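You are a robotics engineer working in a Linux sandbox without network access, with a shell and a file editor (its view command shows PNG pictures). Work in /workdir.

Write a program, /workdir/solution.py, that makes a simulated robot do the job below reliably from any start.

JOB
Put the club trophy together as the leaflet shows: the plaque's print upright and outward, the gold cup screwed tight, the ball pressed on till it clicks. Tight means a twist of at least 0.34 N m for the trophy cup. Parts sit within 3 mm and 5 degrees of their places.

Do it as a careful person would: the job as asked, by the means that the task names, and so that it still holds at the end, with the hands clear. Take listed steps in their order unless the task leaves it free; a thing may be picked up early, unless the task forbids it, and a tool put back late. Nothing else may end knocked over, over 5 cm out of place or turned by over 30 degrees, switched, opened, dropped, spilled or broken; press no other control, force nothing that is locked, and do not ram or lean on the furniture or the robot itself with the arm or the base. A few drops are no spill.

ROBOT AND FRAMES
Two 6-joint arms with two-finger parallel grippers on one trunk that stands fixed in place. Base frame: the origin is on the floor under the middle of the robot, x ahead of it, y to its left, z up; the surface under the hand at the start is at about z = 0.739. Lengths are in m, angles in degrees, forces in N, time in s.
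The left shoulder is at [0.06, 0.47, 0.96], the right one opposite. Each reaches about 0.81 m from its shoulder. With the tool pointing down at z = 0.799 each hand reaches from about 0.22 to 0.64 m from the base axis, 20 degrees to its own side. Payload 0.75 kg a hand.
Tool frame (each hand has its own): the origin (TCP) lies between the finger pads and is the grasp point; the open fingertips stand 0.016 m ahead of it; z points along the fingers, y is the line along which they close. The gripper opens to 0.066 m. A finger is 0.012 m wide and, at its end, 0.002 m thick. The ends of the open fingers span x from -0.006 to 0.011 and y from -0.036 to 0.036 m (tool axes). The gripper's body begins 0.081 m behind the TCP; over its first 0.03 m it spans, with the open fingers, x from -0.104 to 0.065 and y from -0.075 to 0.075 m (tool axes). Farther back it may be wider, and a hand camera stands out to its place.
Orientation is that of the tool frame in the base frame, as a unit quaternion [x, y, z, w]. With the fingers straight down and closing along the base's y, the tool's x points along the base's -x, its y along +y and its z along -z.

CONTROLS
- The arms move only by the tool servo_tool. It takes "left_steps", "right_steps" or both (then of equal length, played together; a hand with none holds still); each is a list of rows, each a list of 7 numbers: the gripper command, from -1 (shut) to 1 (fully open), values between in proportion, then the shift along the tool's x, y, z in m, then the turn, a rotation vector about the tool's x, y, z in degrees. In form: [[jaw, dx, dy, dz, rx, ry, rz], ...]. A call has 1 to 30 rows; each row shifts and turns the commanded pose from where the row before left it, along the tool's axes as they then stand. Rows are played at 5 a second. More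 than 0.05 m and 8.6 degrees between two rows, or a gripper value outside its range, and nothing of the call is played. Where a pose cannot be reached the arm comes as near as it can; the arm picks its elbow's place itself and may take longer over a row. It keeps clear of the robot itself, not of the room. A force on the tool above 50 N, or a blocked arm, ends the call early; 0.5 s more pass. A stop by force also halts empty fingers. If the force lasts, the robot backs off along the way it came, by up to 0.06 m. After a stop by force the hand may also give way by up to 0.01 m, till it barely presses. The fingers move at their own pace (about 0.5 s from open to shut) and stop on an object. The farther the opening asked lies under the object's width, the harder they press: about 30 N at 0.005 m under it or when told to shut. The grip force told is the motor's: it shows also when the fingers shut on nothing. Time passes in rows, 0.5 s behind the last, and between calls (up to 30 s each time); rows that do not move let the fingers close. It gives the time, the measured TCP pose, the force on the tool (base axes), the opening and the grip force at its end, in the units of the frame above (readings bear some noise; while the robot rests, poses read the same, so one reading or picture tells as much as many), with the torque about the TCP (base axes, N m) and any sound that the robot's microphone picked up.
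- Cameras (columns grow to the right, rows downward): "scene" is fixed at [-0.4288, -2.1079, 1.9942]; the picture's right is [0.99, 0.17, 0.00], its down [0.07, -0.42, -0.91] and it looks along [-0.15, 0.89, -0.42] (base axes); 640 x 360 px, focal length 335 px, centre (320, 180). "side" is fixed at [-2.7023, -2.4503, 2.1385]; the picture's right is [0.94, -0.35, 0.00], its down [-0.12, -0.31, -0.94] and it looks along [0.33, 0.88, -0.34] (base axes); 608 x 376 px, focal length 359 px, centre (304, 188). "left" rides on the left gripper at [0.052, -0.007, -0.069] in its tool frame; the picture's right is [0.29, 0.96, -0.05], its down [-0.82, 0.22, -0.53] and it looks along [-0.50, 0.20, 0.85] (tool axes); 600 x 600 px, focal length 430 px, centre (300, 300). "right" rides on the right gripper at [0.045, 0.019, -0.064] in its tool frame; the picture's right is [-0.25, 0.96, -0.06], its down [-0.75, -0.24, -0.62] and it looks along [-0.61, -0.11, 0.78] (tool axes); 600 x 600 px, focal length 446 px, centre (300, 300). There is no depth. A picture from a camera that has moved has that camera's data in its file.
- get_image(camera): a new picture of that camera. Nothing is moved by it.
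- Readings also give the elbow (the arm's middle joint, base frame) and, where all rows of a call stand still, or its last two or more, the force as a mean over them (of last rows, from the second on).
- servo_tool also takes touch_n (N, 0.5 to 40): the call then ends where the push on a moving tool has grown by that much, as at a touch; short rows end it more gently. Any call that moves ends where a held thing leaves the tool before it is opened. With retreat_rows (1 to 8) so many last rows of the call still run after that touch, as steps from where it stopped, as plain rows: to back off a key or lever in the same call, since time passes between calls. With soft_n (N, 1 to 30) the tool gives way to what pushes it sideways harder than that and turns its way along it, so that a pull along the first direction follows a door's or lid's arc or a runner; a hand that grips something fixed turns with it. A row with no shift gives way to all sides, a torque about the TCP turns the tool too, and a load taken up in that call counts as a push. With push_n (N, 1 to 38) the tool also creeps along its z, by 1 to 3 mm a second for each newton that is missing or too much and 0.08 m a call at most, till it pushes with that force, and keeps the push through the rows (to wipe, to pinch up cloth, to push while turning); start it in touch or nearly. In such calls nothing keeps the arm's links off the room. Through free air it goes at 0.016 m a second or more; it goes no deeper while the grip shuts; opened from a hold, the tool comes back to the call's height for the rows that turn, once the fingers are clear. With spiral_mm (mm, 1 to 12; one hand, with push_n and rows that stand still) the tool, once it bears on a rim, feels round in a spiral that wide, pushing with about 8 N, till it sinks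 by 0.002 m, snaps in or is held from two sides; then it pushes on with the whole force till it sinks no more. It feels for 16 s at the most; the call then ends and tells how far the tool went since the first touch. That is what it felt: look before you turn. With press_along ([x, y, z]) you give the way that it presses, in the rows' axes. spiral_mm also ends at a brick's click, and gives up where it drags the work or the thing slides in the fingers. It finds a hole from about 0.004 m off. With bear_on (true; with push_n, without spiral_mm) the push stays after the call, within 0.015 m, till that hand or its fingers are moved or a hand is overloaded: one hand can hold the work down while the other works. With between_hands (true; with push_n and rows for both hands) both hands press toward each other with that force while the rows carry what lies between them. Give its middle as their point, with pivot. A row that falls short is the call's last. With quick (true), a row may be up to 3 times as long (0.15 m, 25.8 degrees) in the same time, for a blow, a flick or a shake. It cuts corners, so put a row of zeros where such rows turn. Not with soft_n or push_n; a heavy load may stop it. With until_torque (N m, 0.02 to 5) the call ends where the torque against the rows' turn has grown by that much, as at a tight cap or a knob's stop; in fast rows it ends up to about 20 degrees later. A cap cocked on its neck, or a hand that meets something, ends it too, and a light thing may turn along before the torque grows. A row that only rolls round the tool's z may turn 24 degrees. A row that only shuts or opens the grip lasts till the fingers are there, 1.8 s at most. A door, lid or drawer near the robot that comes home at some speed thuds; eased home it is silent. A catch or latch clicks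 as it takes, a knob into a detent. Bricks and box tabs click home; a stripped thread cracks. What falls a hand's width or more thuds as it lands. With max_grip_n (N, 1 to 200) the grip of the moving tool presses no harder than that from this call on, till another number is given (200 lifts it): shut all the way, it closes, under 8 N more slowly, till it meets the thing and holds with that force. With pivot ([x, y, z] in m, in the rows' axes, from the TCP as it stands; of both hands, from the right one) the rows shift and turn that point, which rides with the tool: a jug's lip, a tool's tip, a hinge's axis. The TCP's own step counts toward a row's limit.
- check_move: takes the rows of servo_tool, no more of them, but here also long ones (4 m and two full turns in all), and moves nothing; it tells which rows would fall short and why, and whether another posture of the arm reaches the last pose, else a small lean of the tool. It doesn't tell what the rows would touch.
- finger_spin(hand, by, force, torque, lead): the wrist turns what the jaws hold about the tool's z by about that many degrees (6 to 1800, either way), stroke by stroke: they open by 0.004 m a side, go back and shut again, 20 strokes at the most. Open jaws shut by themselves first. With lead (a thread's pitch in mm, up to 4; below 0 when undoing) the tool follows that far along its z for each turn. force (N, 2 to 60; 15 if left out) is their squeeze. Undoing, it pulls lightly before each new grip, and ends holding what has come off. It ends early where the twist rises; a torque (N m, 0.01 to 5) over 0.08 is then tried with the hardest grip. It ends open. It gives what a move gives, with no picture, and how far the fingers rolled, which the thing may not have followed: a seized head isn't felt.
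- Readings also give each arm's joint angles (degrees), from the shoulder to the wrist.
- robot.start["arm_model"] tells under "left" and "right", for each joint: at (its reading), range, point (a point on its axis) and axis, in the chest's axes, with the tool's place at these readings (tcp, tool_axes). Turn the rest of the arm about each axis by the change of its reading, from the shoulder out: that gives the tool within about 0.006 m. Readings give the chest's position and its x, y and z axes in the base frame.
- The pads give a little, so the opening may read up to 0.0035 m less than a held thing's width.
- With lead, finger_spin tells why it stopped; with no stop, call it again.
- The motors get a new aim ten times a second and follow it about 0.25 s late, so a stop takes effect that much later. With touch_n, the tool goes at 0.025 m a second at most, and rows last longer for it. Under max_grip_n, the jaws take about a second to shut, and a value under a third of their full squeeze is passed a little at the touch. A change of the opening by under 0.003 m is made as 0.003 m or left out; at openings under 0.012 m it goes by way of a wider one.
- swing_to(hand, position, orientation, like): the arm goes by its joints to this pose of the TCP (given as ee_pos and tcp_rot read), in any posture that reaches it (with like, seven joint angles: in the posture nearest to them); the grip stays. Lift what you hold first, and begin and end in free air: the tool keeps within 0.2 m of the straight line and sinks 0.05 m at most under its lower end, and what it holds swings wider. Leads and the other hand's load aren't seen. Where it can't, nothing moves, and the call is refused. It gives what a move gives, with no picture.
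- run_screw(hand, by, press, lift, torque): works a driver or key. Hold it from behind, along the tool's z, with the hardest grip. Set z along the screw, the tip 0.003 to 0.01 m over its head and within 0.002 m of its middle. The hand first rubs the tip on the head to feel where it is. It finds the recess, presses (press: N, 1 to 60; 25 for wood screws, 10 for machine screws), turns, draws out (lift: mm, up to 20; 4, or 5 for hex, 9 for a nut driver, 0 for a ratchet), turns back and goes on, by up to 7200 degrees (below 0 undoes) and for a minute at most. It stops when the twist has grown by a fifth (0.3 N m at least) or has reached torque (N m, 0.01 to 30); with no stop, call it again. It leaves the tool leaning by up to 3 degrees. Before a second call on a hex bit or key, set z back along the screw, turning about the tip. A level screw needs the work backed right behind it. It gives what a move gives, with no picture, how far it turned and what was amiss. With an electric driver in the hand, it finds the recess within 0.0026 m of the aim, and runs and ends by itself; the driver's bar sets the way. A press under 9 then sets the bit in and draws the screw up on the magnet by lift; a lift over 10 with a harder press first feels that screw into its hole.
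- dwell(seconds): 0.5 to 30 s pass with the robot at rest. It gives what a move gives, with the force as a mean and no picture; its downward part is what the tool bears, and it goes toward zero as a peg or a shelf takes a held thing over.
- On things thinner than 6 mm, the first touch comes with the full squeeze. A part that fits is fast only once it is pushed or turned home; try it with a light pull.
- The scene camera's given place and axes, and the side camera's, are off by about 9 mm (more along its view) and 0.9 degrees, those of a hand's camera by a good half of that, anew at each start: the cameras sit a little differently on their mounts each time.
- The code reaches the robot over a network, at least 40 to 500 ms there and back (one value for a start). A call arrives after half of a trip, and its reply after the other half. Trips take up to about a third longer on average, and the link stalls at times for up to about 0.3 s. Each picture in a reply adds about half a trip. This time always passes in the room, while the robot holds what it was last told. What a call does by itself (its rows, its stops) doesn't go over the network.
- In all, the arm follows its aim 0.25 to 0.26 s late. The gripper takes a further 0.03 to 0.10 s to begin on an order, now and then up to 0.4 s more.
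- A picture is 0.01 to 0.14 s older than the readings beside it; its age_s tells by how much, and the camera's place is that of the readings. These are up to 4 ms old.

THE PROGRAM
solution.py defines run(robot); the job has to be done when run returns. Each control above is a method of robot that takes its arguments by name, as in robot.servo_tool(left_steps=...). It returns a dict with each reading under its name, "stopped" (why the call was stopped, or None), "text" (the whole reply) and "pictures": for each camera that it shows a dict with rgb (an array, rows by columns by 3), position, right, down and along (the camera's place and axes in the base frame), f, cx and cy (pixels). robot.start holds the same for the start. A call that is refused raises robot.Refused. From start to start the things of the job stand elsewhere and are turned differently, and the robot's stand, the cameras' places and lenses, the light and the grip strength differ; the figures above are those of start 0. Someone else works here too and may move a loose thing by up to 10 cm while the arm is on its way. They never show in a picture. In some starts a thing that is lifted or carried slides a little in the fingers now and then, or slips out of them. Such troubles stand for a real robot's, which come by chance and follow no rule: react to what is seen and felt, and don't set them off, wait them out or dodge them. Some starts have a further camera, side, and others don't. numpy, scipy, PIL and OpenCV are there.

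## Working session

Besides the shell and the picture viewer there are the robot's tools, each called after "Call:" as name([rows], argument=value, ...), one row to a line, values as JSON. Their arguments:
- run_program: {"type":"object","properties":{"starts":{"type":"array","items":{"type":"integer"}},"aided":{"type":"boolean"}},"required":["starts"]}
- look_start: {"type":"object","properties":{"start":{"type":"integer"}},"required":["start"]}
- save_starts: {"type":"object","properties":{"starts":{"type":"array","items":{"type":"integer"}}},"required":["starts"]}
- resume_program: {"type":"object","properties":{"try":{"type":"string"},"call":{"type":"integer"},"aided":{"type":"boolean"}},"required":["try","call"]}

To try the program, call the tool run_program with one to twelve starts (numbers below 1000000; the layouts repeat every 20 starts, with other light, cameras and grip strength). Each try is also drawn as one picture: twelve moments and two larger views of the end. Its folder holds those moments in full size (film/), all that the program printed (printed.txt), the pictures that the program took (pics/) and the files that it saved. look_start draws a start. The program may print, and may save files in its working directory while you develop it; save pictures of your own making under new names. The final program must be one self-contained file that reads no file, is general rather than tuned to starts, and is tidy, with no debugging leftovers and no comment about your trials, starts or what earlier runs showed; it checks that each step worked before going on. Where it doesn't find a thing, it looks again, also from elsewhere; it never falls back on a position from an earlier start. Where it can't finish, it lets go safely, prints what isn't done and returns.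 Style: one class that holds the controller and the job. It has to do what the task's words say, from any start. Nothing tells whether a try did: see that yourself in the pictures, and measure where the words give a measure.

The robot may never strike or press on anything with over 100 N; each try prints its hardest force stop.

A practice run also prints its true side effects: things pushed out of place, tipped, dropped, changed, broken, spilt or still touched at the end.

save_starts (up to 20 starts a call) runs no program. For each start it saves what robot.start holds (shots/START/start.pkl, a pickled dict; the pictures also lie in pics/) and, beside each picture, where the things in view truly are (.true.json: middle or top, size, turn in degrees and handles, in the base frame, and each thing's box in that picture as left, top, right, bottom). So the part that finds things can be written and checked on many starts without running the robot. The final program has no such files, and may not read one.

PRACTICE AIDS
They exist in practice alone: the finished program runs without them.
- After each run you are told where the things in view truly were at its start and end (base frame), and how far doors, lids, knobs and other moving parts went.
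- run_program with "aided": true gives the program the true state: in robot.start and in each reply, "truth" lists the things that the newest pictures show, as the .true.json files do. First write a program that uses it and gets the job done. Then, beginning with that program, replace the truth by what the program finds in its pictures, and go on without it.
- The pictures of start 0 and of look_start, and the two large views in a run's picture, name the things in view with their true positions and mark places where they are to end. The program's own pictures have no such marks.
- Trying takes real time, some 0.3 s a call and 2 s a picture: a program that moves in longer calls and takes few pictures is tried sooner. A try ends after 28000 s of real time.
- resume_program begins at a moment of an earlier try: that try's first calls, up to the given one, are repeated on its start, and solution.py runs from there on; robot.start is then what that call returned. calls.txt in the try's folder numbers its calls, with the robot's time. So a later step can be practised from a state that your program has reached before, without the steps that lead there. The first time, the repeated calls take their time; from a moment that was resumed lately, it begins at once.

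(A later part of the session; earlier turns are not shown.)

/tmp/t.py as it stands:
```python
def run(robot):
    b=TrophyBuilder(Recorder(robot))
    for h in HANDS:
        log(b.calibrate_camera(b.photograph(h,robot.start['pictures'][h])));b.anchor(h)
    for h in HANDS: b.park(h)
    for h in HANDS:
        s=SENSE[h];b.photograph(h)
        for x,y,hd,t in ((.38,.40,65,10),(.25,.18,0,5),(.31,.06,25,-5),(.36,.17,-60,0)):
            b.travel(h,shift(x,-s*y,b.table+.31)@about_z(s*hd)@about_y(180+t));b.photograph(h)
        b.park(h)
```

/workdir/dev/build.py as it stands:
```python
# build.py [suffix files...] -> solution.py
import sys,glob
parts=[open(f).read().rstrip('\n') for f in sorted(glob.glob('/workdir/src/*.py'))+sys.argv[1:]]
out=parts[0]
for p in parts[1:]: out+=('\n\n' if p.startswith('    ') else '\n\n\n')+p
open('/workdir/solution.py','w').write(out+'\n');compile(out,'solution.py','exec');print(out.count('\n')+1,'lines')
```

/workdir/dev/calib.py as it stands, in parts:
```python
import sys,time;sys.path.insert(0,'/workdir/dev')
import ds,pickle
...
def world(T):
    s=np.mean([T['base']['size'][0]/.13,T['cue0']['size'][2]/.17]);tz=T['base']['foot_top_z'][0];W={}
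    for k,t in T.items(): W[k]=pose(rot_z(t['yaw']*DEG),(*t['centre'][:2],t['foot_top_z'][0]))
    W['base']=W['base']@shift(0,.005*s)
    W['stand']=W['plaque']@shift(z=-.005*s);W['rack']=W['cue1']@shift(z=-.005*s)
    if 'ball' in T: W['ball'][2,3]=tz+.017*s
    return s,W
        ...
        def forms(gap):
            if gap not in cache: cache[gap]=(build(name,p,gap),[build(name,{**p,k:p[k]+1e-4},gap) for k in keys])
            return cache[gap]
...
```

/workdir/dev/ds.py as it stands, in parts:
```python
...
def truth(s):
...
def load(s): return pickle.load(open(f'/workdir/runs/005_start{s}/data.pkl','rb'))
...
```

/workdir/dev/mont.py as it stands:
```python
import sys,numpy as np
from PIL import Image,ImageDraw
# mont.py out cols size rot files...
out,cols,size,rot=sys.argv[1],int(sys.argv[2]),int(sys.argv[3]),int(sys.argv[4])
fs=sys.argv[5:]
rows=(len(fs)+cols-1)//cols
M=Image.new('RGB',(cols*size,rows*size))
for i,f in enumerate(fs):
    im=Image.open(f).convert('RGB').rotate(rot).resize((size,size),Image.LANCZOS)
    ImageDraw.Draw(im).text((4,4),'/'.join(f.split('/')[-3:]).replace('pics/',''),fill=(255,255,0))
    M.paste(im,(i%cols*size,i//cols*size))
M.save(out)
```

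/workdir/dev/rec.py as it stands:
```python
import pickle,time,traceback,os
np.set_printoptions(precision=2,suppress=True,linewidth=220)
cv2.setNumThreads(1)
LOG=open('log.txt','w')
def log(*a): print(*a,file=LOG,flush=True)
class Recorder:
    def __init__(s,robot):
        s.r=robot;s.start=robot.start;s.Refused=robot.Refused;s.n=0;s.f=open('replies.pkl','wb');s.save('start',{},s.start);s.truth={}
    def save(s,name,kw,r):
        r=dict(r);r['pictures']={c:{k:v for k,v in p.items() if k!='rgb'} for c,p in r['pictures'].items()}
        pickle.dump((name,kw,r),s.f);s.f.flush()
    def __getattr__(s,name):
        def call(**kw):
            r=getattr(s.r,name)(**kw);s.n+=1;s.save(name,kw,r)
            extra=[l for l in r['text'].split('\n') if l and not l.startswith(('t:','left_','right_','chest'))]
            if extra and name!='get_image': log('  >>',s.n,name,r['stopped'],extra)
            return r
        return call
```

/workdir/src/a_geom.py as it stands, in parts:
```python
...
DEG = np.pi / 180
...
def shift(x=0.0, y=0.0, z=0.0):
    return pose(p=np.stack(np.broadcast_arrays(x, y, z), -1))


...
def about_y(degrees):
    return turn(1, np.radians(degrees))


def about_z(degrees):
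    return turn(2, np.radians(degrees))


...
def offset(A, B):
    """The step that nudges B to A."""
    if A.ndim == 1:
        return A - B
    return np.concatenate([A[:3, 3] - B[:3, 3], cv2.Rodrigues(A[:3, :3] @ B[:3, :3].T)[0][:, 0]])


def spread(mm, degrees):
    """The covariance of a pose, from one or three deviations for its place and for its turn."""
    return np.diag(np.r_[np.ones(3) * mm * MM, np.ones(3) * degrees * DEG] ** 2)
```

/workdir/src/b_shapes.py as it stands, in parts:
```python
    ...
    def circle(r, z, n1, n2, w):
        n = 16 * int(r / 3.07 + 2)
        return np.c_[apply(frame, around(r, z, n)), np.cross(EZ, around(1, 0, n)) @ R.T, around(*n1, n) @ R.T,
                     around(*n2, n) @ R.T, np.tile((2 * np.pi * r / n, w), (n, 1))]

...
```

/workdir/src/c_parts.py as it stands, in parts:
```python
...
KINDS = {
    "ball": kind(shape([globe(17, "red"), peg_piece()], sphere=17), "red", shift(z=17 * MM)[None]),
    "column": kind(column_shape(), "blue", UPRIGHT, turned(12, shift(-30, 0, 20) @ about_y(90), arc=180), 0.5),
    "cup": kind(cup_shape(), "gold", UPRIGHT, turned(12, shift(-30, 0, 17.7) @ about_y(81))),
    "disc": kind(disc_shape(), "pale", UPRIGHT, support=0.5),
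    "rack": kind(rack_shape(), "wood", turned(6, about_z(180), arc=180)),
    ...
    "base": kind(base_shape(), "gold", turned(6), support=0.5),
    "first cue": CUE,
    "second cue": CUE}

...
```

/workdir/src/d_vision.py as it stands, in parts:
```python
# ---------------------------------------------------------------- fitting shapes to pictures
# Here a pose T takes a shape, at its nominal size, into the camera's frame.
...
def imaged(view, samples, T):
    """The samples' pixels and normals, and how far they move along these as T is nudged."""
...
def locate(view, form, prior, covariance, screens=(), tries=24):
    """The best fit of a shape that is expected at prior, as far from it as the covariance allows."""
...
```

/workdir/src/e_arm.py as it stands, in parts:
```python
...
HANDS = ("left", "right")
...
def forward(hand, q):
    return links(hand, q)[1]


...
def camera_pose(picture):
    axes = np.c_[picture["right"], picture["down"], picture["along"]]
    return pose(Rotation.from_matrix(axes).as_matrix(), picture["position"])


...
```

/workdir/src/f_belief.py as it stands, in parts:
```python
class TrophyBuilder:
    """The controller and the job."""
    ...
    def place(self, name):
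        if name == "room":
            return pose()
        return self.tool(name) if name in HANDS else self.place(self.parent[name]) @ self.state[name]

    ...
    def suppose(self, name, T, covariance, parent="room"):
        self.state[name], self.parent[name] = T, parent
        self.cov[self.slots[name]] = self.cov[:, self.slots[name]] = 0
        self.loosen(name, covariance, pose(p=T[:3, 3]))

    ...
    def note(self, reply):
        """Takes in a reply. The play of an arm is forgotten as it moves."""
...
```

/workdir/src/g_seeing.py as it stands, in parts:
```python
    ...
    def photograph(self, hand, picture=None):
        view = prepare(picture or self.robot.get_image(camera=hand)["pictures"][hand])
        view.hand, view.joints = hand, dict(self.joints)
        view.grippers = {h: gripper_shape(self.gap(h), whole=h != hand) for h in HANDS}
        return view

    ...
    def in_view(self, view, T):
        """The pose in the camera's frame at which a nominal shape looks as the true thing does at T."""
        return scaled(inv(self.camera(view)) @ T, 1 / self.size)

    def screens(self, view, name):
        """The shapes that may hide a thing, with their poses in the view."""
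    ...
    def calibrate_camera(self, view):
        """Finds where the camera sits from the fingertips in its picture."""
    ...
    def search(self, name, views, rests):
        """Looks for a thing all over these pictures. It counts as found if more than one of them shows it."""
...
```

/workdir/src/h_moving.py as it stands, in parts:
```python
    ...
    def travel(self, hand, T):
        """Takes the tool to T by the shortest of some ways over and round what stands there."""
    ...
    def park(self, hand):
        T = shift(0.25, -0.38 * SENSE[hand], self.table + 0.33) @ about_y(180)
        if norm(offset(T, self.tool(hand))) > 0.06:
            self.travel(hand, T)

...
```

View /tmp/m.png

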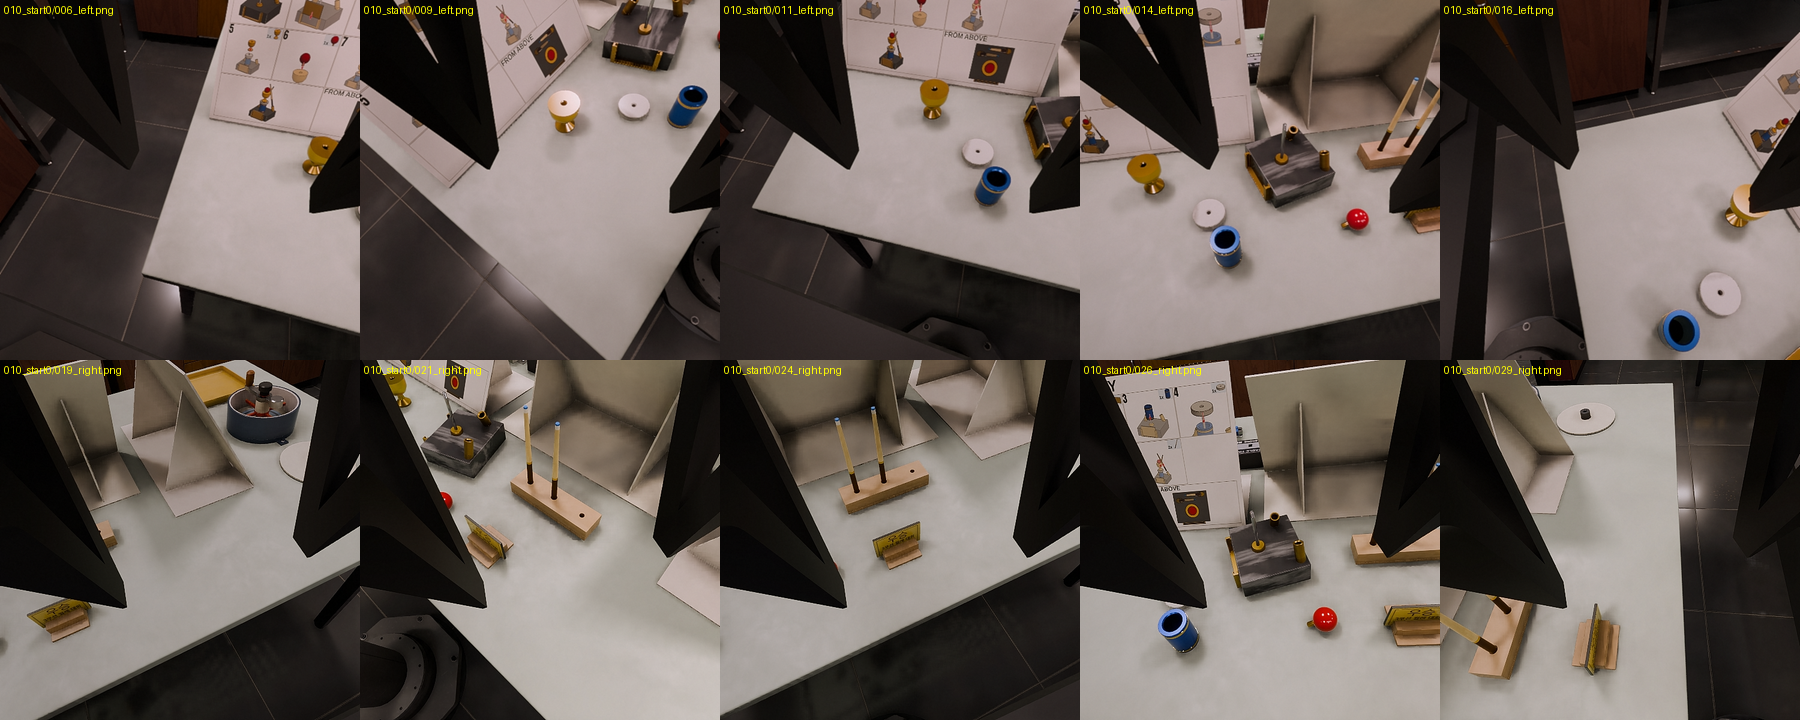

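```bash
cd /workdir && sed -i "s/'left_','right_','chest'/'left_','right_','chest','left joints','right joints'/" dev/rec.py && cat >> /tmp/t.py <<'E'
    if os.getcwd().endswith('t21'):
        h='right';b.travel(h,shift(.27,-.1,1.1)@about_y(180))
        for x in(-.1,-.04,.02,.08,.14,.2):
            T=np.array([forward(h,b.aims[h])]+[shift(x,-.1,z)@about_z(90)@about_y(180) for z in np.arange(1.1,.6,-.02)]);S=inv(T[:-1])@T[1:]
            log(x,robot.check_move(right_steps=np.c_[np.ones(len(S)),S[:,:3,3],Rotation.from_matrix(S[:,:3,:3]).as_rotvec(degrees=True)].tolist())['text'][:260])
        b.park(h);b.travel('left',shift(.25,.1,1.13)@about_y(180));b.travel(h,shift(.25,-.2,1.25)@about_z(90)@about_y(125));b.photograph(h)
        b.travel('left',shift(.25,.1,1.13)@about_z(-90)@about_y(180));b.photograph(h)
        b.park('left');b.travel(h,shift(.3,-.2,1.1)@about_z(120)@about_y(160));b.photograph(h)
E
python dev/build.py dev/rec.py /tmp/t.py
```

```text
1117 lines
```

Call:
run_program(starts=[21,23,25,26,27,28,30,31,35,36,38,39], aided=true)

```text
start 21: the program ran to its end; ended at 80 s after 41 calls; force stops 0; side effects: none; picture: runs/011_start21/film.png
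truly, at the start (base frame, m): trophy base middle [0.357, -0.201, 0.797], turned -112.0 degrees; model cue middle [0.433, -0.325, 0.827], turned -94.0 degrees; model cue middle [0.428, -0.383, 0.827], turned -94.0 degrees; trophy column middle [0.386, 0.24, 0.763], turned 86.0 degrees; marble disc middle [0.363, 0.141, 0.738], turned -35.0 degrees; plaque middle [0.301, -0.344, 0.763], turned -94.0 degrees; trophy cup middle [0.403, 0.001, 0.763], turned -138.0 degrees; ball finial middle [0.405, -0.498, 0.752], turned -44.0 degrees; trophy leaflet middle [0.667, 0.069, 0.859], turned -94.0 degrees; wiring chart middle [0.617, -0.362, 0.859], turned 86.0 degrees
truly, at the end (base frame, m): trophy base middle [0.357, -0.201, 0.797], turned -112.0 degrees; model cue middle [0.433, -0.325, 0.827], turned -94.0 degrees; model cue middle [0.428, -0.383, 0.827], turned -94.0 degrees; trophy column middle [0.386, 0.24, 0.763], turned 86.0 degrees; marble disc middle [0.363, 0.141, 0.738], turned -35.0 degrees; plaque middle [0.301, -0.344, 0.763], turned -94.0 degrees; trophy cup middle [0.403, 0.001, 0.763], turned -138.0 degrees; ball finial middle [0.405, -0.498, 0.752], turned -44.0 degrees

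start 23: the program ran to its end; ended at 49 s after 24 calls; force stops 0; side effects: none; picture: runs/011_start23/film.png
truly, at the start (base frame, m): trophy base middle [0.353, 0.09, 0.795], turned 13.0 degrees; model cue middle [0.411, -0.259, 0.824], turned -85.0 degrees; model cue middle [0.415, -0.313, 0.824], turned -85.0 degrees; trophy column middle [0.306, -0.186, 0.764], turned -160.0 degrees; marble disc middle [0.259, 0.184, 0.74], turned -132.0 degrees; plaque middle [0.283, -0.295, 0.764], turned -85.0 degrees; trophy cup middle [0.329, -0.048, 0.764], turned 8.0 degrees; ball finial middle [0.332, -0.401, 0.754], turned -35.0 degrees; trophy leaflet middle [0.55, 0.187, 0.861], turned -77.0 degrees; wiring chart middle [0.598, -0.262, 0.861], turned 95.0 degrees
truly, at the end (base frame, m): trophy base middle [0.353, 0.09, 0.795], turned 13.0 degrees; model cue middle [0.411, -0.259, 0.824], turned -85.0 degrees; model cue middle [0.415, -0.313, 0.824], turned -85.0 degrees; trophy column middle [0.306, -0.186, 0.764], turned -160.0 degrees; marble disc middle [0.259, 0.184, 0.74], turned -132.0 degrees; plaque middle [0.283, -0.295, 0.764], turned -85.0 degrees; trophy cup middle [0.329, -0.048, 0.764], turned 8.0 degrees; ball finial middle [0.332, -0.401, 0.754], turned -35.0 degrees; trophy leaflet middle [0.55, 0.187, 0.861], turned -77.0 degrees

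start 25: the program ran to its end; ended at 48 s after 24 calls; force stops 0; side effects: none; picture: runs/011_start25/film.png
truly, at the start (base frame, m): trophy base middle [0.383, 0.1, 0.812], turned -37.0 degrees; model cue middle [0.421, -0.096, 0.843], turned -83.0 degrees; model cue middle [0.428, -0.155, 0.843], turned -83.0 degrees; marble disc middle [0.319, 0.328, 0.753], turned 6.0 degrees; plaque middle [0.296, -0.14, 0.779], turned -83.0 degrees; trophy cup middle [0.255, 0.203, 0.779], turned 32.0 degrees; trophy leaflet middle [0.562, 0.35, 0.876], turned -80.0 degrees; wiring chart middle [0.609, -0.098, 0.876], turned 97.0 degrees
truly, at the end (base frame, m): trophy base middle [0.383, 0.1, 0.812], turned -37.0 degrees; trophy column middle [0.257, -0.02, 0.779], turned 42.0 degrees; marble disc middle [0.319, 0.328, 0.753], turned 6.0 degrees; plaque middle [0.296, -0.14, 0.779], turned -83.0 degrees; trophy cup middle [0.255, 0.203, 0.779], turned 32.0 degrees; trophy leaflet middle [0.562, 0.35, 0.876], turned -80.0 degrees

start 26: the program ran to its end; ended at 57 s after 24 calls; force stops 0; side effects: none; picture: runs/011_start26/film.png
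truly, at the start (base frame, m): trophy base middle [0.365, -0.008, 0.801], turned 13.0 degrees; model cue middle [0.398, -0.183, 0.831], turned -94.0 degrees; model cue middle [0.394, -0.24, 0.831], turned -94.0 degrees; trophy column middle [0.362, 0.287, 0.769], turned 54.0 degrees; marble disc middle [0.234, 0.086, 0.744], turned -3.0 degrees; plaque middle [0.266, -0.201, 0.769], turned -94.0 degrees; trophy cup middle [0.249, 0.202, 0.769], turned 119.0 degrees; ball finial middle [0.224, -0.164, 0.758], turned 82.0 degrees; wiring chart middle [0.582, -0.217, 0.873], turned 86.0 degrees
truly, at the end (base frame, m): trophy base middle [0.365, -0.008, 0.801], turned 13.0 degrees; model cue middle [0.398, -0.183, 0.831], turned -94.0 degrees; model cue middle [0.394, -0.24, 0.831], turned -94.0 degrees; trophy column middle [0.362, 0.287, 0.769], turned 54.0 degrees; marble disc middle [0.234, 0.086, 0.744], turned -3.0 degrees; plaque middle [0.266, -0.201, 0.769], turned -94.0 degrees; trophy cup middle [0.249, 0.202, 0.769], turned 119.0 degrees; ball finial middle [0.224, -0.164, 0.758], turned 82.0 degrees; polisher leaflet middle [0.564, -0.553, 0.873], turned -4.0 degrees

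start 27: the program ran to its end; ended at 48 s after 24 calls; force stops 0; side effects: none; picture: runs/011_start27/film.png
truly, at the start (base frame, m): trophy base middle [0.432, 0.017, 0.796], turned -90.0 degrees; model cue middle [0.55, -0.209, 0.826], turned -85.0 degrees; model cue middle [0.554, -0.265, 0.826], turned -85.0 degrees; trophy column middle [0.412, 0.186, 0.764], turned -46.0 degrees; marble disc middle [0.335, 0.192, 0.739], turned -89.0 degrees; plaque middle [0.422, -0.245, 0.764], turned -85.0 degrees; trophy cup middle [0.406, 0.346, 0.764], turned 2.0 degrees; ball finial middle [0.489, -0.269, 0.753], turned -51.0 degrees
truly, at the end (base frame, m): trophy base middle [0.432, 0.017, 0.796], turned -90.0 degrees; model cue middle [0.55, -0.209, 0.826], turned -85.0 degrees; model cue middle [0.554, -0.265, 0.826], turned -85.0 degrees; trophy column middle [0.412, 0.186, 0.764], turned -46.0 degrees; marble disc middle [0.335, 0.192, 0.739], turned -89.0 degrees; plaque middle [0.422, -0.245, 0.764], turned -85.0 degrees; trophy cup middle [0.406, 0.346, 0.764], turned 2.0 degrees; ball finial middle [0.489, -0.269, 0.753], turned -51.0 degrees

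start 28: the program ran to its end; ended at 51 s after 24 calls; force stops 0; side effects: none; picture: runs/011_start28/film.png
truly, at the start (base frame, m): trophy base middle [0.397, -0.069, 0.797], turned -113.0 degrees; model cue middle [0.52, -0.257, 0.824], turned -94.0 degrees; model cue middle [0.516, -0.31, 0.824], turned -94.0 degrees; trophy column middle [0.458, 0.092, 0.766], turned -27.0 degrees; marble disc middle [0.413, 0.189, 0.743], turned -52.0 degrees; plaque middle [0.388, -0.272, 0.766], turned -94.0 degrees; trophy cup middle [0.569, 0.063, 0.766], turned -103.0 degrees; ball finial middle [0.335, -0.279, 0.753], turned -34.0 degrees; trophy leaflet middle [0.723, 0.158, 0.867], turned -95.0 degrees
truly, at the end (base frame, m): trophy base middle [0.397, -0.069, 0.797], turned -113.0 degrees; model cue middle [0.52, -0.257, 0.824], turned -94.0 degrees; model cue middle [0.516, -0.31, 0.824], turned -94.0 degrees; trophy column middle [0.458, 0.092, 0.766], turned -27.0 degrees; marble disc middle [0.413, 0.189, 0.743], turned -52.0 degrees; plaque middle [0.388, -0.272, 0.766], turned -94.0 degrees; trophy cup middle [0.569, 0.063, 0.766], turned -103.0 degrees; ball finial middle [0.335, -0.279, 0.753], turned -34.0 degrees

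start 30: the program ran to its end; ended at 53 s after 24 calls; force stops 0; side effects: none; picture: runs/011_start30/film.png
truly, at the start (base frame, m): trophy base middle [0.477, -0.041, 0.806], turned 123.0 degrees; model cue middle [0.502, -0.268, 0.835], turned -97.0 degrees; trophy column middle [0.571, 0.138, 0.774], turned -158.0 degrees; marble disc middle [0.368, 0.192, 0.75], turned 75.0 degrees; plaque middle [0.37, -0.278, 0.774], turned -97.0 degrees; trophy cup middle [0.469, 0.202, 0.774], turned 97.0 degrees; ball finial middle [0.482, -0.475, 0.764], turned -164.0 degrees
truly, at the end (base frame, m): trophy base middle [0.477, -0.041, 0.806], turned 123.0 degrees; model cue middle [0.502, -0.268, 0.835], turned -97.0 degrees; model cue middle [0.495, -0.323, 0.835], turned -97.0 degrees; trophy column middle [0.571, 0.138, 0.774], turned -158.0 degrees; marble disc middle [0.368, 0.192, 0.75], turned 75.0 degrees; plaque middle [0.37, -0.278, 0.774], turned -97.0 degrees; trophy cup middle [0.469, 0.202, 0.774], turned 97.0 degrees; ball finial middle [0.482, -0.475, 0.764], turned -164.0 degrees

start 31: the program ran to its end; ended at 49 s after 24 calls; force stops 0; side effects: none; picture: runs/011_start31/film.png
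truly, at the start (base frame, m): trophy base middle [0.3, 0.057, 0.801], turned -7.0 degrees; model cue middle [0.364, -0.255, 0.83], turned -94.0 degrees; model cue middle [0.36, -0.31, 0.83], turned -94.0 degrees; trophy column middle [0.315, 0.194, 0.77], turned -74.0 degrees; marble disc middle [0.402, 0.15, 0.746], turned 97.0 degrees; plaque middle [0.256, -0.253, 0.77], turned -94.0 degrees; trophy cup middle [0.366, -0.184, 0.77], turned 127.0 degrees; ball finial middle [0.306, -0.405, 0.755], turned 138.0 degrees; wiring chart middle [0.548, -0.29, 0.864], turned 86.0 degrees; trophy leaflet middle [0.585, 0.151, 0.864], turned -89.0 degrees
truly, at the end (base frame, m): trophy base middle [0.3, 0.057, 0.801], turned -7.0 degrees; model cue middle [0.364, -0.255, 0.83], turned -94.0 degrees; model cue middle [0.36, -0.31, 0.83], turned -94.0 degrees; trophy column middle [0.315, 0.194, 0.77], turned -74.0 degrees; marble disc middle [0.402, 0.15, 0.746], turned 97.0 degrees; plaque middle [0.256, -0.253, 0.77], turned -94.0 degrees; trophy cup middle [0.366, -0.184, 0.77], turned 127.0 degrees; ball finial middle [0.306, -0.405, 0.755], turned 138.0 degrees; wiring chart middle [0.548, -0.29, 0.864], turned 86.0 degrees

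start 35: the program ran to its end; ended at 50 s after 24 calls; force stops 0; side effects: none; picture: runs/011_start35/film.png
truly, at the start (base frame, m): trophy base middle [0.277, -0.082, 0.796], turned 166.0 degrees; model cue middle [0.384, -0.241, 0.826], turned -94.0 degrees; model cue middle [0.38, -0.299, 0.826], turned -94.0 degrees; trophy column middle [0.352, 0.187, 0.763], turned -89.0 degrees; marble disc middle [0.353, 0.288, 0.737], turned 101.0 degrees; plaque middle [0.253, -0.26, 0.763], turned -94.0 degrees; trophy cup middle [0.331, 0.039, 0.763], turned 30.0 degrees; ball finial middle [0.274, -0.324, 0.751], turned 173.0 degrees; trophy leaflet middle [0.601, 0.152, 0.867], turned -94.0 degrees; wiring chart middle [0.569, -0.277, 0.867], turned 86.0 degrees
truly, at the end (base frame, m): trophy base middle [0.277, -0.082, 0.796], turned 166.0 degrees; model cue middle [0.384, -0.241, 0.826], turned -94.0 degrees; model cue middle [0.38, -0.299, 0.826], turned -94.0 degrees; trophy column middle [0.352, 0.187, 0.763], turned -89.0 degrees; marble disc middle [0.353, 0.288, 0.737], turned 101.0 degrees; plaque middle [0.253, -0.26, 0.763], turned -94.0 degrees; trophy cup middle [0.331, 0.039, 0.763], turned 30.0 degrees; ball finial middle [0.274, -0.324, 0.751], turned 173.0 degrees; wiring chart middle [0.569, -0.277, 0.867], turned 86.0 degrees

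start 36: the program ran to its end; ended at 49 s after 24 calls; force stops 0; side effects: none; picture: runs/011_start36/film.png
truly, at the start (base frame, m): trophy base middle [0.475, 0.062, 0.794], turned 9.0 degrees; model cue middle [0.517, -0.167, 0.823], turned -89.0 degrees; model cue middle [0.517, -0.222, 0.823], turned -89.0 degrees; trophy column middle [0.331, 0.101, 0.762], turned 76.0 degrees; marble disc middle [0.318, 0.338, 0.738], turned 59.0 degrees; plaque middle [0.387, -0.194, 0.762], turned -89.0 degrees; trophy cup middle [0.333, 0.193, 0.762], turned 8.0 degrees; ball finial middle [0.576, -0.314, 0.747], turned -8.0 degrees; trophy leaflet middle [0.7, 0.245, 0.867], turned -89.0 degrees
truly, at the end (base frame, m): trophy base middle [0.475, 0.062, 0.794], turned 9.0 degrees; model cue middle [0.517, -0.167, 0.823], turned -89.0 degrees; model cue middle [0.517, -0.222, 0.823], turned -89.0 degrees; trophy column middle [0.331, 0.101, 0.762], turned 76.0 degrees; marble disc middle [0.318, 0.338, 0.738], turned 59.0 degrees; plaque middle [0.387, -0.194, 0.762], turned -89.0 degrees; trophy cup middle [0.333, 0.193, 0.762], turned 8.0 degrees; ball finial middle [0.576, -0.314, 0.747], turned -8.0 degrees

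start 38: the program ran to its end; ended at 54 s after 24 calls; force stops 0; side effects: none; picture: runs/011_start38/film.png
truly, at the start (base frame, m): trophy base middle [0.418, -0.035, 0.813], turned -107.0 degrees; model cue middle [0.462, -0.155, 0.842], turned -86.0 degrees; model cue middle [0.465, -0.212, 0.842], turned -86.0 degrees; trophy column middle [0.433, 0.134, 0.78], turned 65.0 degrees; marble disc middle [0.31, 0.163, 0.755], turned -97.0 degrees; plaque middle [0.333, -0.19, 0.78], turned -86.0 degrees; trophy cup middle [0.333, 0.375, 0.78], turned -106.0 degrees; ball finial middle [0.266, -0.188, 0.769], turned -113.0 degrees; trophy leaflet middle [0.626, 0.281, 0.874], turned -91.0 degrees
truly, at the end (base frame, m): trophy base middle [0.418, -0.035, 0.813], turned -107.0 degrees; model cue middle [0.465, -0.212, 0.842], turned -86.0 degrees; trophy column middle [0.433, 0.134, 0.78], turned 65.0 degrees; marble disc middle [0.31, 0.163, 0.755], turned -97.0 degrees; plaque middle [0.333, -0.19, 0.78], turned -86.0 degrees; trophy cup middle [0.333, 0.375, 0.78], turned -106.0 degrees

start 39: the program ran to its end; ended at 49 s after 24 calls; force stops 0; side effects: none; picture: runs/011_start39/film.png
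truly, at the start (base frame, m): trophy base middle [0.313, 0.009, 0.803], turned 166.0 degrees; model cue middle [0.422, -0.131, 0.833], turned -86.0 degrees; model cue middle [0.426, -0.189, 0.833], turned -86.0 degrees; trophy column middle [0.405, 0.326, 0.77], turned -55.0 degrees; marble disc middle [0.375, 0.16, 0.744], turned -160.0 degrees; plaque middle [0.294, -0.168, 0.77], turned -86.0 degrees; trophy cup middle [0.257, 0.375, 0.77], turned 114.0 degrees; ball finial middle [0.471, -0.065, 0.758], turned -48.0 degrees; trophy leaflet middle [0.568, 0.291, 0.866], turned -79.0 degrees; wiring chart middle [0.609, -0.141, 0.866], turned 94.0 degrees
truly, at the end (base frame, m): trophy base middle [0.313, 0.009, 0.803], turned 166.0 degrees; trophy column middle [0.405, 0.326, 0.77], turned -55.0 degrees; marble disc middle [0.375, 0.16, 0.744], turned -160.0 degrees; plaque middle [0.294, -0.168, 0.77], turned -86.0 degrees; trophy cup middle [0.257, 0.375, 0.77], turned 114.0 degrees; trophy leaflet middle [0.568, 0.291, 0.866], turned -79.0 degrees
```

```bash
cd /workdir; cat runs/011_start*/log.txt | sort | uniq -c | cut -c1-330; python dev/mont.py /tmp/m.png 3 500 180 $(ls runs/011_start21/pics/*.png | tail -3)
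cat > dev/replay.py <<'E'
# offline helpers: load the sources, replay a run's replies
import glob,pickle,sys,time,os
os.environ['OMP_NUM_THREADS']=os.environ['OPENBLAS_NUM_THREADS']='1'
sys.path.insert(0,'/workdir/dev')
_src='\n\n'.join(open(f).read() for f in sorted(glob.glob('/workdir/src/*.py')));open('/tmp/all.py','w').write(_src)
exec(compile(_src,'/tmp/all.py','exec'))
cv2.setNumThreads(1)
np.set_printoptions(precision=2,suppress=True,linewidth=220)
def replies(run):
    d=f'/workdir/runs/{run}';f=open(d+'/replies.pkl','rb');pics=iter(sorted((p for p in glob.glob(d+'/pics/*.png') if '/000_' not in p),key=lambda p:int(p.split('/')[-1].split('_')[0])))
    while True:
        try: name,kw,r=pickle.load(f)
        except EOFError: return
        for c,p in r['pictures'].items(): p['rgb']=cv2.imread(d+f'/pics/000_{c}.png' if name=='start' else next(pics))[...,::-1].copy()
        yield name,kw,r
def overlay(view,fit,size=400,pad=14,text=''):
    px,_,_=imaged(view,fit.samples,fit.pose);c=(px.min(0)+px.max(0))/2;r=(px.max(0)-px.min(0)).max()/2+pad;k=size/2/r
    M=np.array([[-k,0,size/2+k*c[0]],[0,-k,size/2+k*c[1]]]);im=cv2.warpAffine(view.rgb,M,(size,size),flags=cv2.INTER_CUBIC)
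    for q,s in zip(px@M[:,:2].T+M[:,2],fit.supports): cv2.circle(im,tuple(np.round(q*8).astype(int)),8,(0,255,0) if s>.4 else (255,0,255),-1,cv2.LINE_AA,3)
    cv2.putText(im,text+' %.2f '%fit.support+' '.join('%s%.1f'%(a[:2],b) for a,b in fit.colours.items()),(3,14),0,.45,(255,255,0))
    return im
def sheet(ims,cols,out='/tmp/m.png'):
    while len(ims)%cols: ims=ims+[0*ims[0]]
    cv2.imwrite(out,np.vstack([np.hstack(ims[i:i+cols]) for i in range(0,len(ims),cols)])[...,::-1])
def true_world(start):
    import ds
    T=ds.truth(start if start<40 else start%20);s=np.mean([T['base']['size'][0]/.13,T['cue0']['size'][2]/.17]);tz=T['base']['foot_top_z'][0]
    W={k:shift(*t['centre'][:2],t['foot_top_z'][0])@about_z(t['yaw']) for k,t in T.items()}
    W['base']=W['base']@shift(0,.005*s);W['stand']=W['plaque']@shift(z=-.005*s);W['rack']=W['cue1']@shift(z=-.005*s)
    W['first cue'],W['second cue']=W['cue0'],W['cue1']
    if 'ball' in T: W['ball'][2,3]=tz+.017*s
    return s,tz,W
E
cat > /tmp/a.py <<'E'
exec(open('/workdir/dev/replay.py').read())
for st in map(int,sys.argv[1:]):
    R=replies(f'011_start{st}');r=next(R)[2];b=TrophyBuilder(Record(start=r));V=[]
    for h in HANDS: v=b.photograph(h,r['pictures'][h]);b.calibrate_camera(v)
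    for n,kw,r in R:
        if n=='get_image': V.append(b.photograph(kw['camera'],r['pictures'][kw['camera']]))
        elif n!='check_move': b.note(r)
    V=V[:10];s,tz,W=true_world(st);o=''
    for name in list(KINDS)[:8]:
        t=time.time();ok=b.search(name,V,KINDS[name].rests);o+=' %.0f'%(time.time()-t)
    print(st,'size %.3f %.3f table %.1f'%(b.size,s,(b.table-tz)*1e3),'times',o)
    print('   ',*[n+(' %.0f,%.0f'%tuple(offset(b.place(n),W[n])[:2]*1e3)+(' %.1f'%(offset(b.place(n),W[n])[5]/DEG) if n in('rack','plaque','base','stand') else '') if n in b.parent and n in W else ' MISSING' if n in W else '?') for n in list(KINDS)[:8]],flush=True)
E
(python /tmp/a.py 21 25 > /tmp/o1 2>&1 & python /tmp/a.py 27 28 > /tmp/o2 2>&1; wait; cat /tmp/o1 /tmp/o2)
```

```text
      1   >> 1 swing_to None ['head pan, tilt: [-3.3, 57.4]']
      1   >> 1 swing_to None ['head pan, tilt: [3.8, 52.2]']
      1   >> 10 servo_tool None ['head pan, tilt: [-3.3, 57.4]']
      1   >> 10 servo_tool None ['head pan, tilt: [3.8, 52.2]']
      1   >> 12 servo_tool None ['head pan, tilt: [-3.3, 57.4]']
      1   >> 12 servo_tool None ['head pan, tilt: [3.8, 52.2]']
      1   >> 14 servo_tool None ['head pan, tilt: [-3.3, 57.4]']
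      1   >> 14 servo_tool None ['head pan, tilt: [3.8, 52.2]']
      1   >> 16 servo_tool None ['head pan, tilt: [-3.3, 57.4]']
      1   >> 16 servo_tool None ['head pan, tilt: [3.8, 52.2]']
      1   >> 18 servo_tool None ['head pan, tilt: [-3.3, 57.4]']
      1   >> 18 servo_tool None ['head pan, tilt: [3.8, 52.2]']
      1   >> 2 swing_to None ['head pan, tilt: [-3.3, 57.4]']
      1   >> 2 swing_to None ['head pan, tilt: [3.8, 52.2]']
      1   >> 20 servo_tool None ['head pan, tilt: [-3.3, 57.4]']
      1   >> 20 servo_tool None ['head pan, tilt: [3.8, 52.2]']
      1   >> 22 servo_tool None ['head pan, tilt: [-3.3, 57.4]']
      1   >> 22 servo_tool None ['head pan, tilt: [3.8, 52.2]']
      1   >> 24 servo_tool None ['head pan, tilt: [-3.3, 57.4]']
      1   >> 24 servo_tool None ['head pan, tilt: [3.8, 52.2]']
      1   >> 3 servo_tool None ['head pan, tilt: [-3.3, 57.4]']
      1   >> 3 servo_tool None ['head pan, tilt: [3.8, 52.2]']
      1   >> 4 servo_tool None ['head pan, tilt: [-3.3, 57.4]']
      1   >> 4 servo_tool None ['head pan, tilt: [3.8, 52.2]']
      1   >> 6 servo_tool None ['head pan, tilt: [-3.3, 57.4]']
      1   >> 6 servo_tool None ['head pan, tilt: [3.8, 52.2]']
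      1   >> 8 servo_tool None ['head pan, tilt: [-3.3, 57.4]']
      1   >> 8 servo_tool None ['head pan, tilt: [3.8, 52.2]']
      1 -0.04 right hand would fall short: row 14, 15, 16, 17, 18, 19, 20, 21, 22, 23, 24, 25, 26 (row 14: the arm would meet the robot's body; short by 0.014 m and 0.0 degrees; no clear posture reaches the last pose from here)
      1 -0.1 right hand would fall short: row 14, 15, 16, 17, 18, 19, 20, 21, 22, 23, 24, 25, 26 (row 14: the arm would meet the robot's body; short by 0.014 m and 0.0 degrees; no clear posture reaches the last pose from here)
      1 0.02 right hand would fall short: row 14, 15, 16, 17, 18, 19, 20, 21, 22, 23, 24, 25, 26 (row 14: the arm would meet the robot's body; short by 0.014 m and 0.0 degrees; no clear posture reaches the last pose from here)
      1 0.08 right hand would fall short: row 14, 15, 16, 17, 18, 19, 20, 21, 22, 23, 24, 25, 26 (row 14: the arm would meet the robot's body; short by 0.014 m and 0.0 degrees; no clear posture reaches the last pose from here)
      1 0.14 right hand would fall short: row 14, 15, 16, 17, 18, 19, 20, 21, 22, 23, 24, 25, 26 (row 14: the arm would meet the robot's body; short by 0.012 m and 0.0 degrees; no clear posture reaches the last pose from here; it does with the tool turned by [0.0, 30.0, 0.
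      1 0.2 right hand would fall short: row 14, 15, 16, 17, 18, 19, 20, 21, 22, 23, 24, 25, 26 (row 14: the arm would meet the robot's body; short by 0.012 m and 0.0 degrees; no clear posture reaches the last pose from here; it does with the tool turned by [-11.0, 11.0, 
      2 False
     22 True
/tmp/all.py:900: RuntimeWarning: overflow encountered in multiply
  away = 2 * cv2.distanceTransform((colour < 0.4).astype(np.uint8), cv2.DIST_L2, 3)
21 size 1.042 1.067 table 12.5 times  0 1 2 1 10 8 8 25
    ball -5,-2 column 2,-3 cup -1,1 disc 1,0 rack -13,6 -1.0 plaque -14,168 -18.9 stand -7,12 178.7 base -12,5 -0.8
25 size 1.058 1.070 table 0.7 times  1 1 2 1 9 9 8 27
    ball? column? cup -1,1 disc -3,1 rack 2,3 0.5 plaque -1,-1 -0.4 stand 2,1 -179.4 base -2,1 0.2
27 size 1.011 1.026 table -0.4 times  0 1 1 1 9 9 10 24
    ball -7,-9 column -4,-5 cup -1,-4 disc -3,-4 rack -10,-7 -1.1 plaque MISSING stand MISSING base -8,-5 -0.6
28 size 0.956 0.970 table -0.6 times  0 1 1 1 11 9 9 25
    ball 8,-4 column 4,-3 cup 5,-2 disc 4,-1 rack 4,-1 0.2 plaque -42,223 159.9 stand 4,-1 -179.6 base 3,-2 0.3
```

View /tmp/m.png

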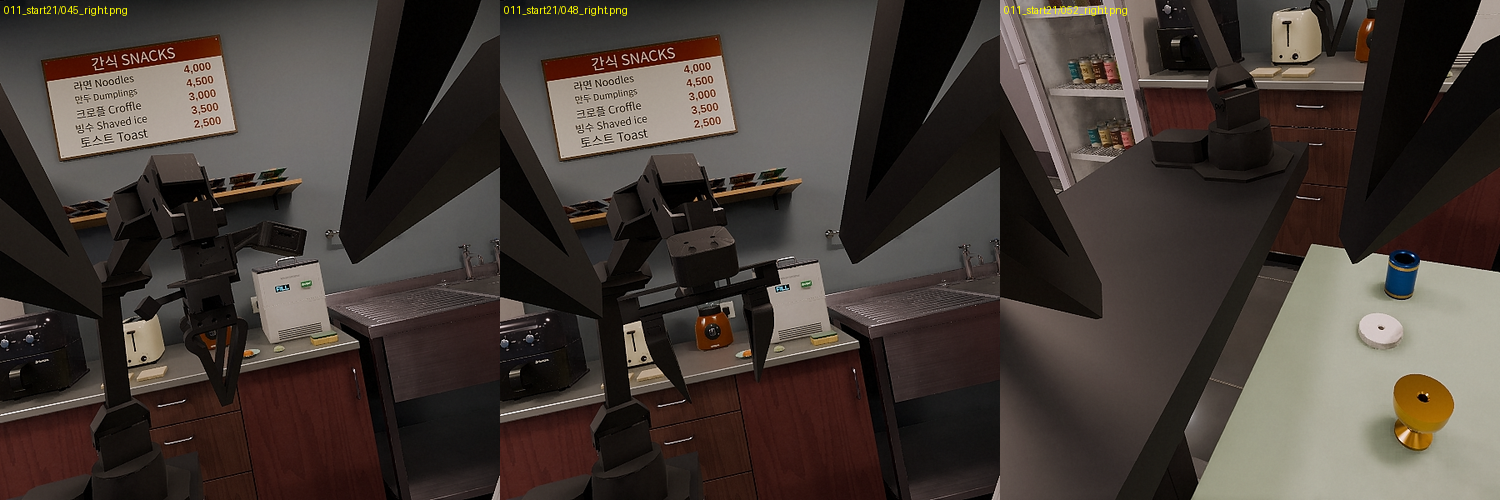

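```bash
cd /workdir && sed -i "s/'chest','left joints'/'chest','head','left joints'/" dev/rec.py && cat > /tmp/b.py <<'E'
exec(open('/workdir/dev/replay.py').read())
p=list(replies('011_start21'))[-1][2]['pictures']['right'];C=camera_pose(p)
for u,v in((1300,172),(1200,340),(1113,499)):
    u,v=600-(u-1000)*1.2,600-v*1.2;d=C[:3,:3]@[(u-300)/p['f'],(v-300)/p['f'],1];print(np.round(C[:3,3]+d*(.833-C[2,3])/d[2],3).tolist())
ims=[]
for st in (21,27,28):
    R=replies(f'011_start{st}');r=next(R)[2];b=TrophyBuilder(Record(start=r));V=[]
    for h in HANDS: v=b.photograph(h,r['pictures'][h]);print(b.calibrate_camera(v))
    for n,kw,r in R:
        if n=='get_image': V.append(b.photograph(kw['camera'],r['pictures'][kw['camera']]))
        elif n!='check_move': b.note(r)
    V=V[:10];s,tz,W=true_world(st);o=''
    for name in list(KINDS)[:4]: b.search(name,V,KINDS[name].rests);print(name,b.size/s,b.table-tz)
    print([np.degrees(b.state[h,'zeros']) for h in HANDS],np.sqrt(b.cov.diagonal()[:2])*1e3)
    b.suppose('plaque',W['plaque'],spread(8,2));b.suppose('stand',W['stand'],spread(8,2))
    for v in V[5:]:
        f=locate(v,b.forms['plaque'],b.in_view(v,W['plaque']),spread(8,2),b.screens(v,'plaque'))
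        ims.append(overlay(v,f,300) if f else np.zeros((300,300,3),np.uint8))
sheet(ims,5)
E
python /tmp/b.py
```

```text
[0.205, 0.432, 0.833]
[0.181, -0.012, 0.833]
[0.177, -0.173, 0.833]
True
True
ball 0.9547105585715694 0.005446163898237488
column 0.9743415077310689 0.00959750724330899
cup 0.9723958141671264 0.010531427881598554
disc 0.9758965582801437 0.00958773061576712
[array([ 0.8 , -0.08, -0.72, -1.86, -0.91,  3.7 ]), array([-2.58,  1.5 , -3.2 ,  3.6 ,  3.  , -3.3 ])] [3.08 2.39]
True
True
ball 0.9558457672362313 0.00620630083963658
column 0.9699063446163729 0.004451752915136442
cup 0.9719865548736493 0.002423164513698617
disc 0.9756743129324821 0.0014585236988892136
[array([ 0.35,  0.17,  0.24,  0.58, -0.31,  6.2 ]), array([ 0.73,  0.4 , -0.19, -3.04,  2.12,  3.17])] [2.81 2.51]
False
True
ball 0.9567724663341934 0.0024987433329720643
column 0.9710441571483153 0.0005045536822846364
cup 0.9751655546872176 -0.00022341671406800323
disc 0.9788214956334963 -0.0003211965039838782
[array([-1.21, -0.01,  0.3 ,  2.36, -0.76,  0.37]), array([ 0.61,  0.25,  0.18, -1.36, -1.53, -2.39])] [2.41 2.49]/tmp/all.py:900: RuntimeWarning: overflow encountered in multiply
  away = 2 * cv2.distanceTransform((colour < 0.4).astype(np.uint8), cv2.DIST_L2, 3)
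```

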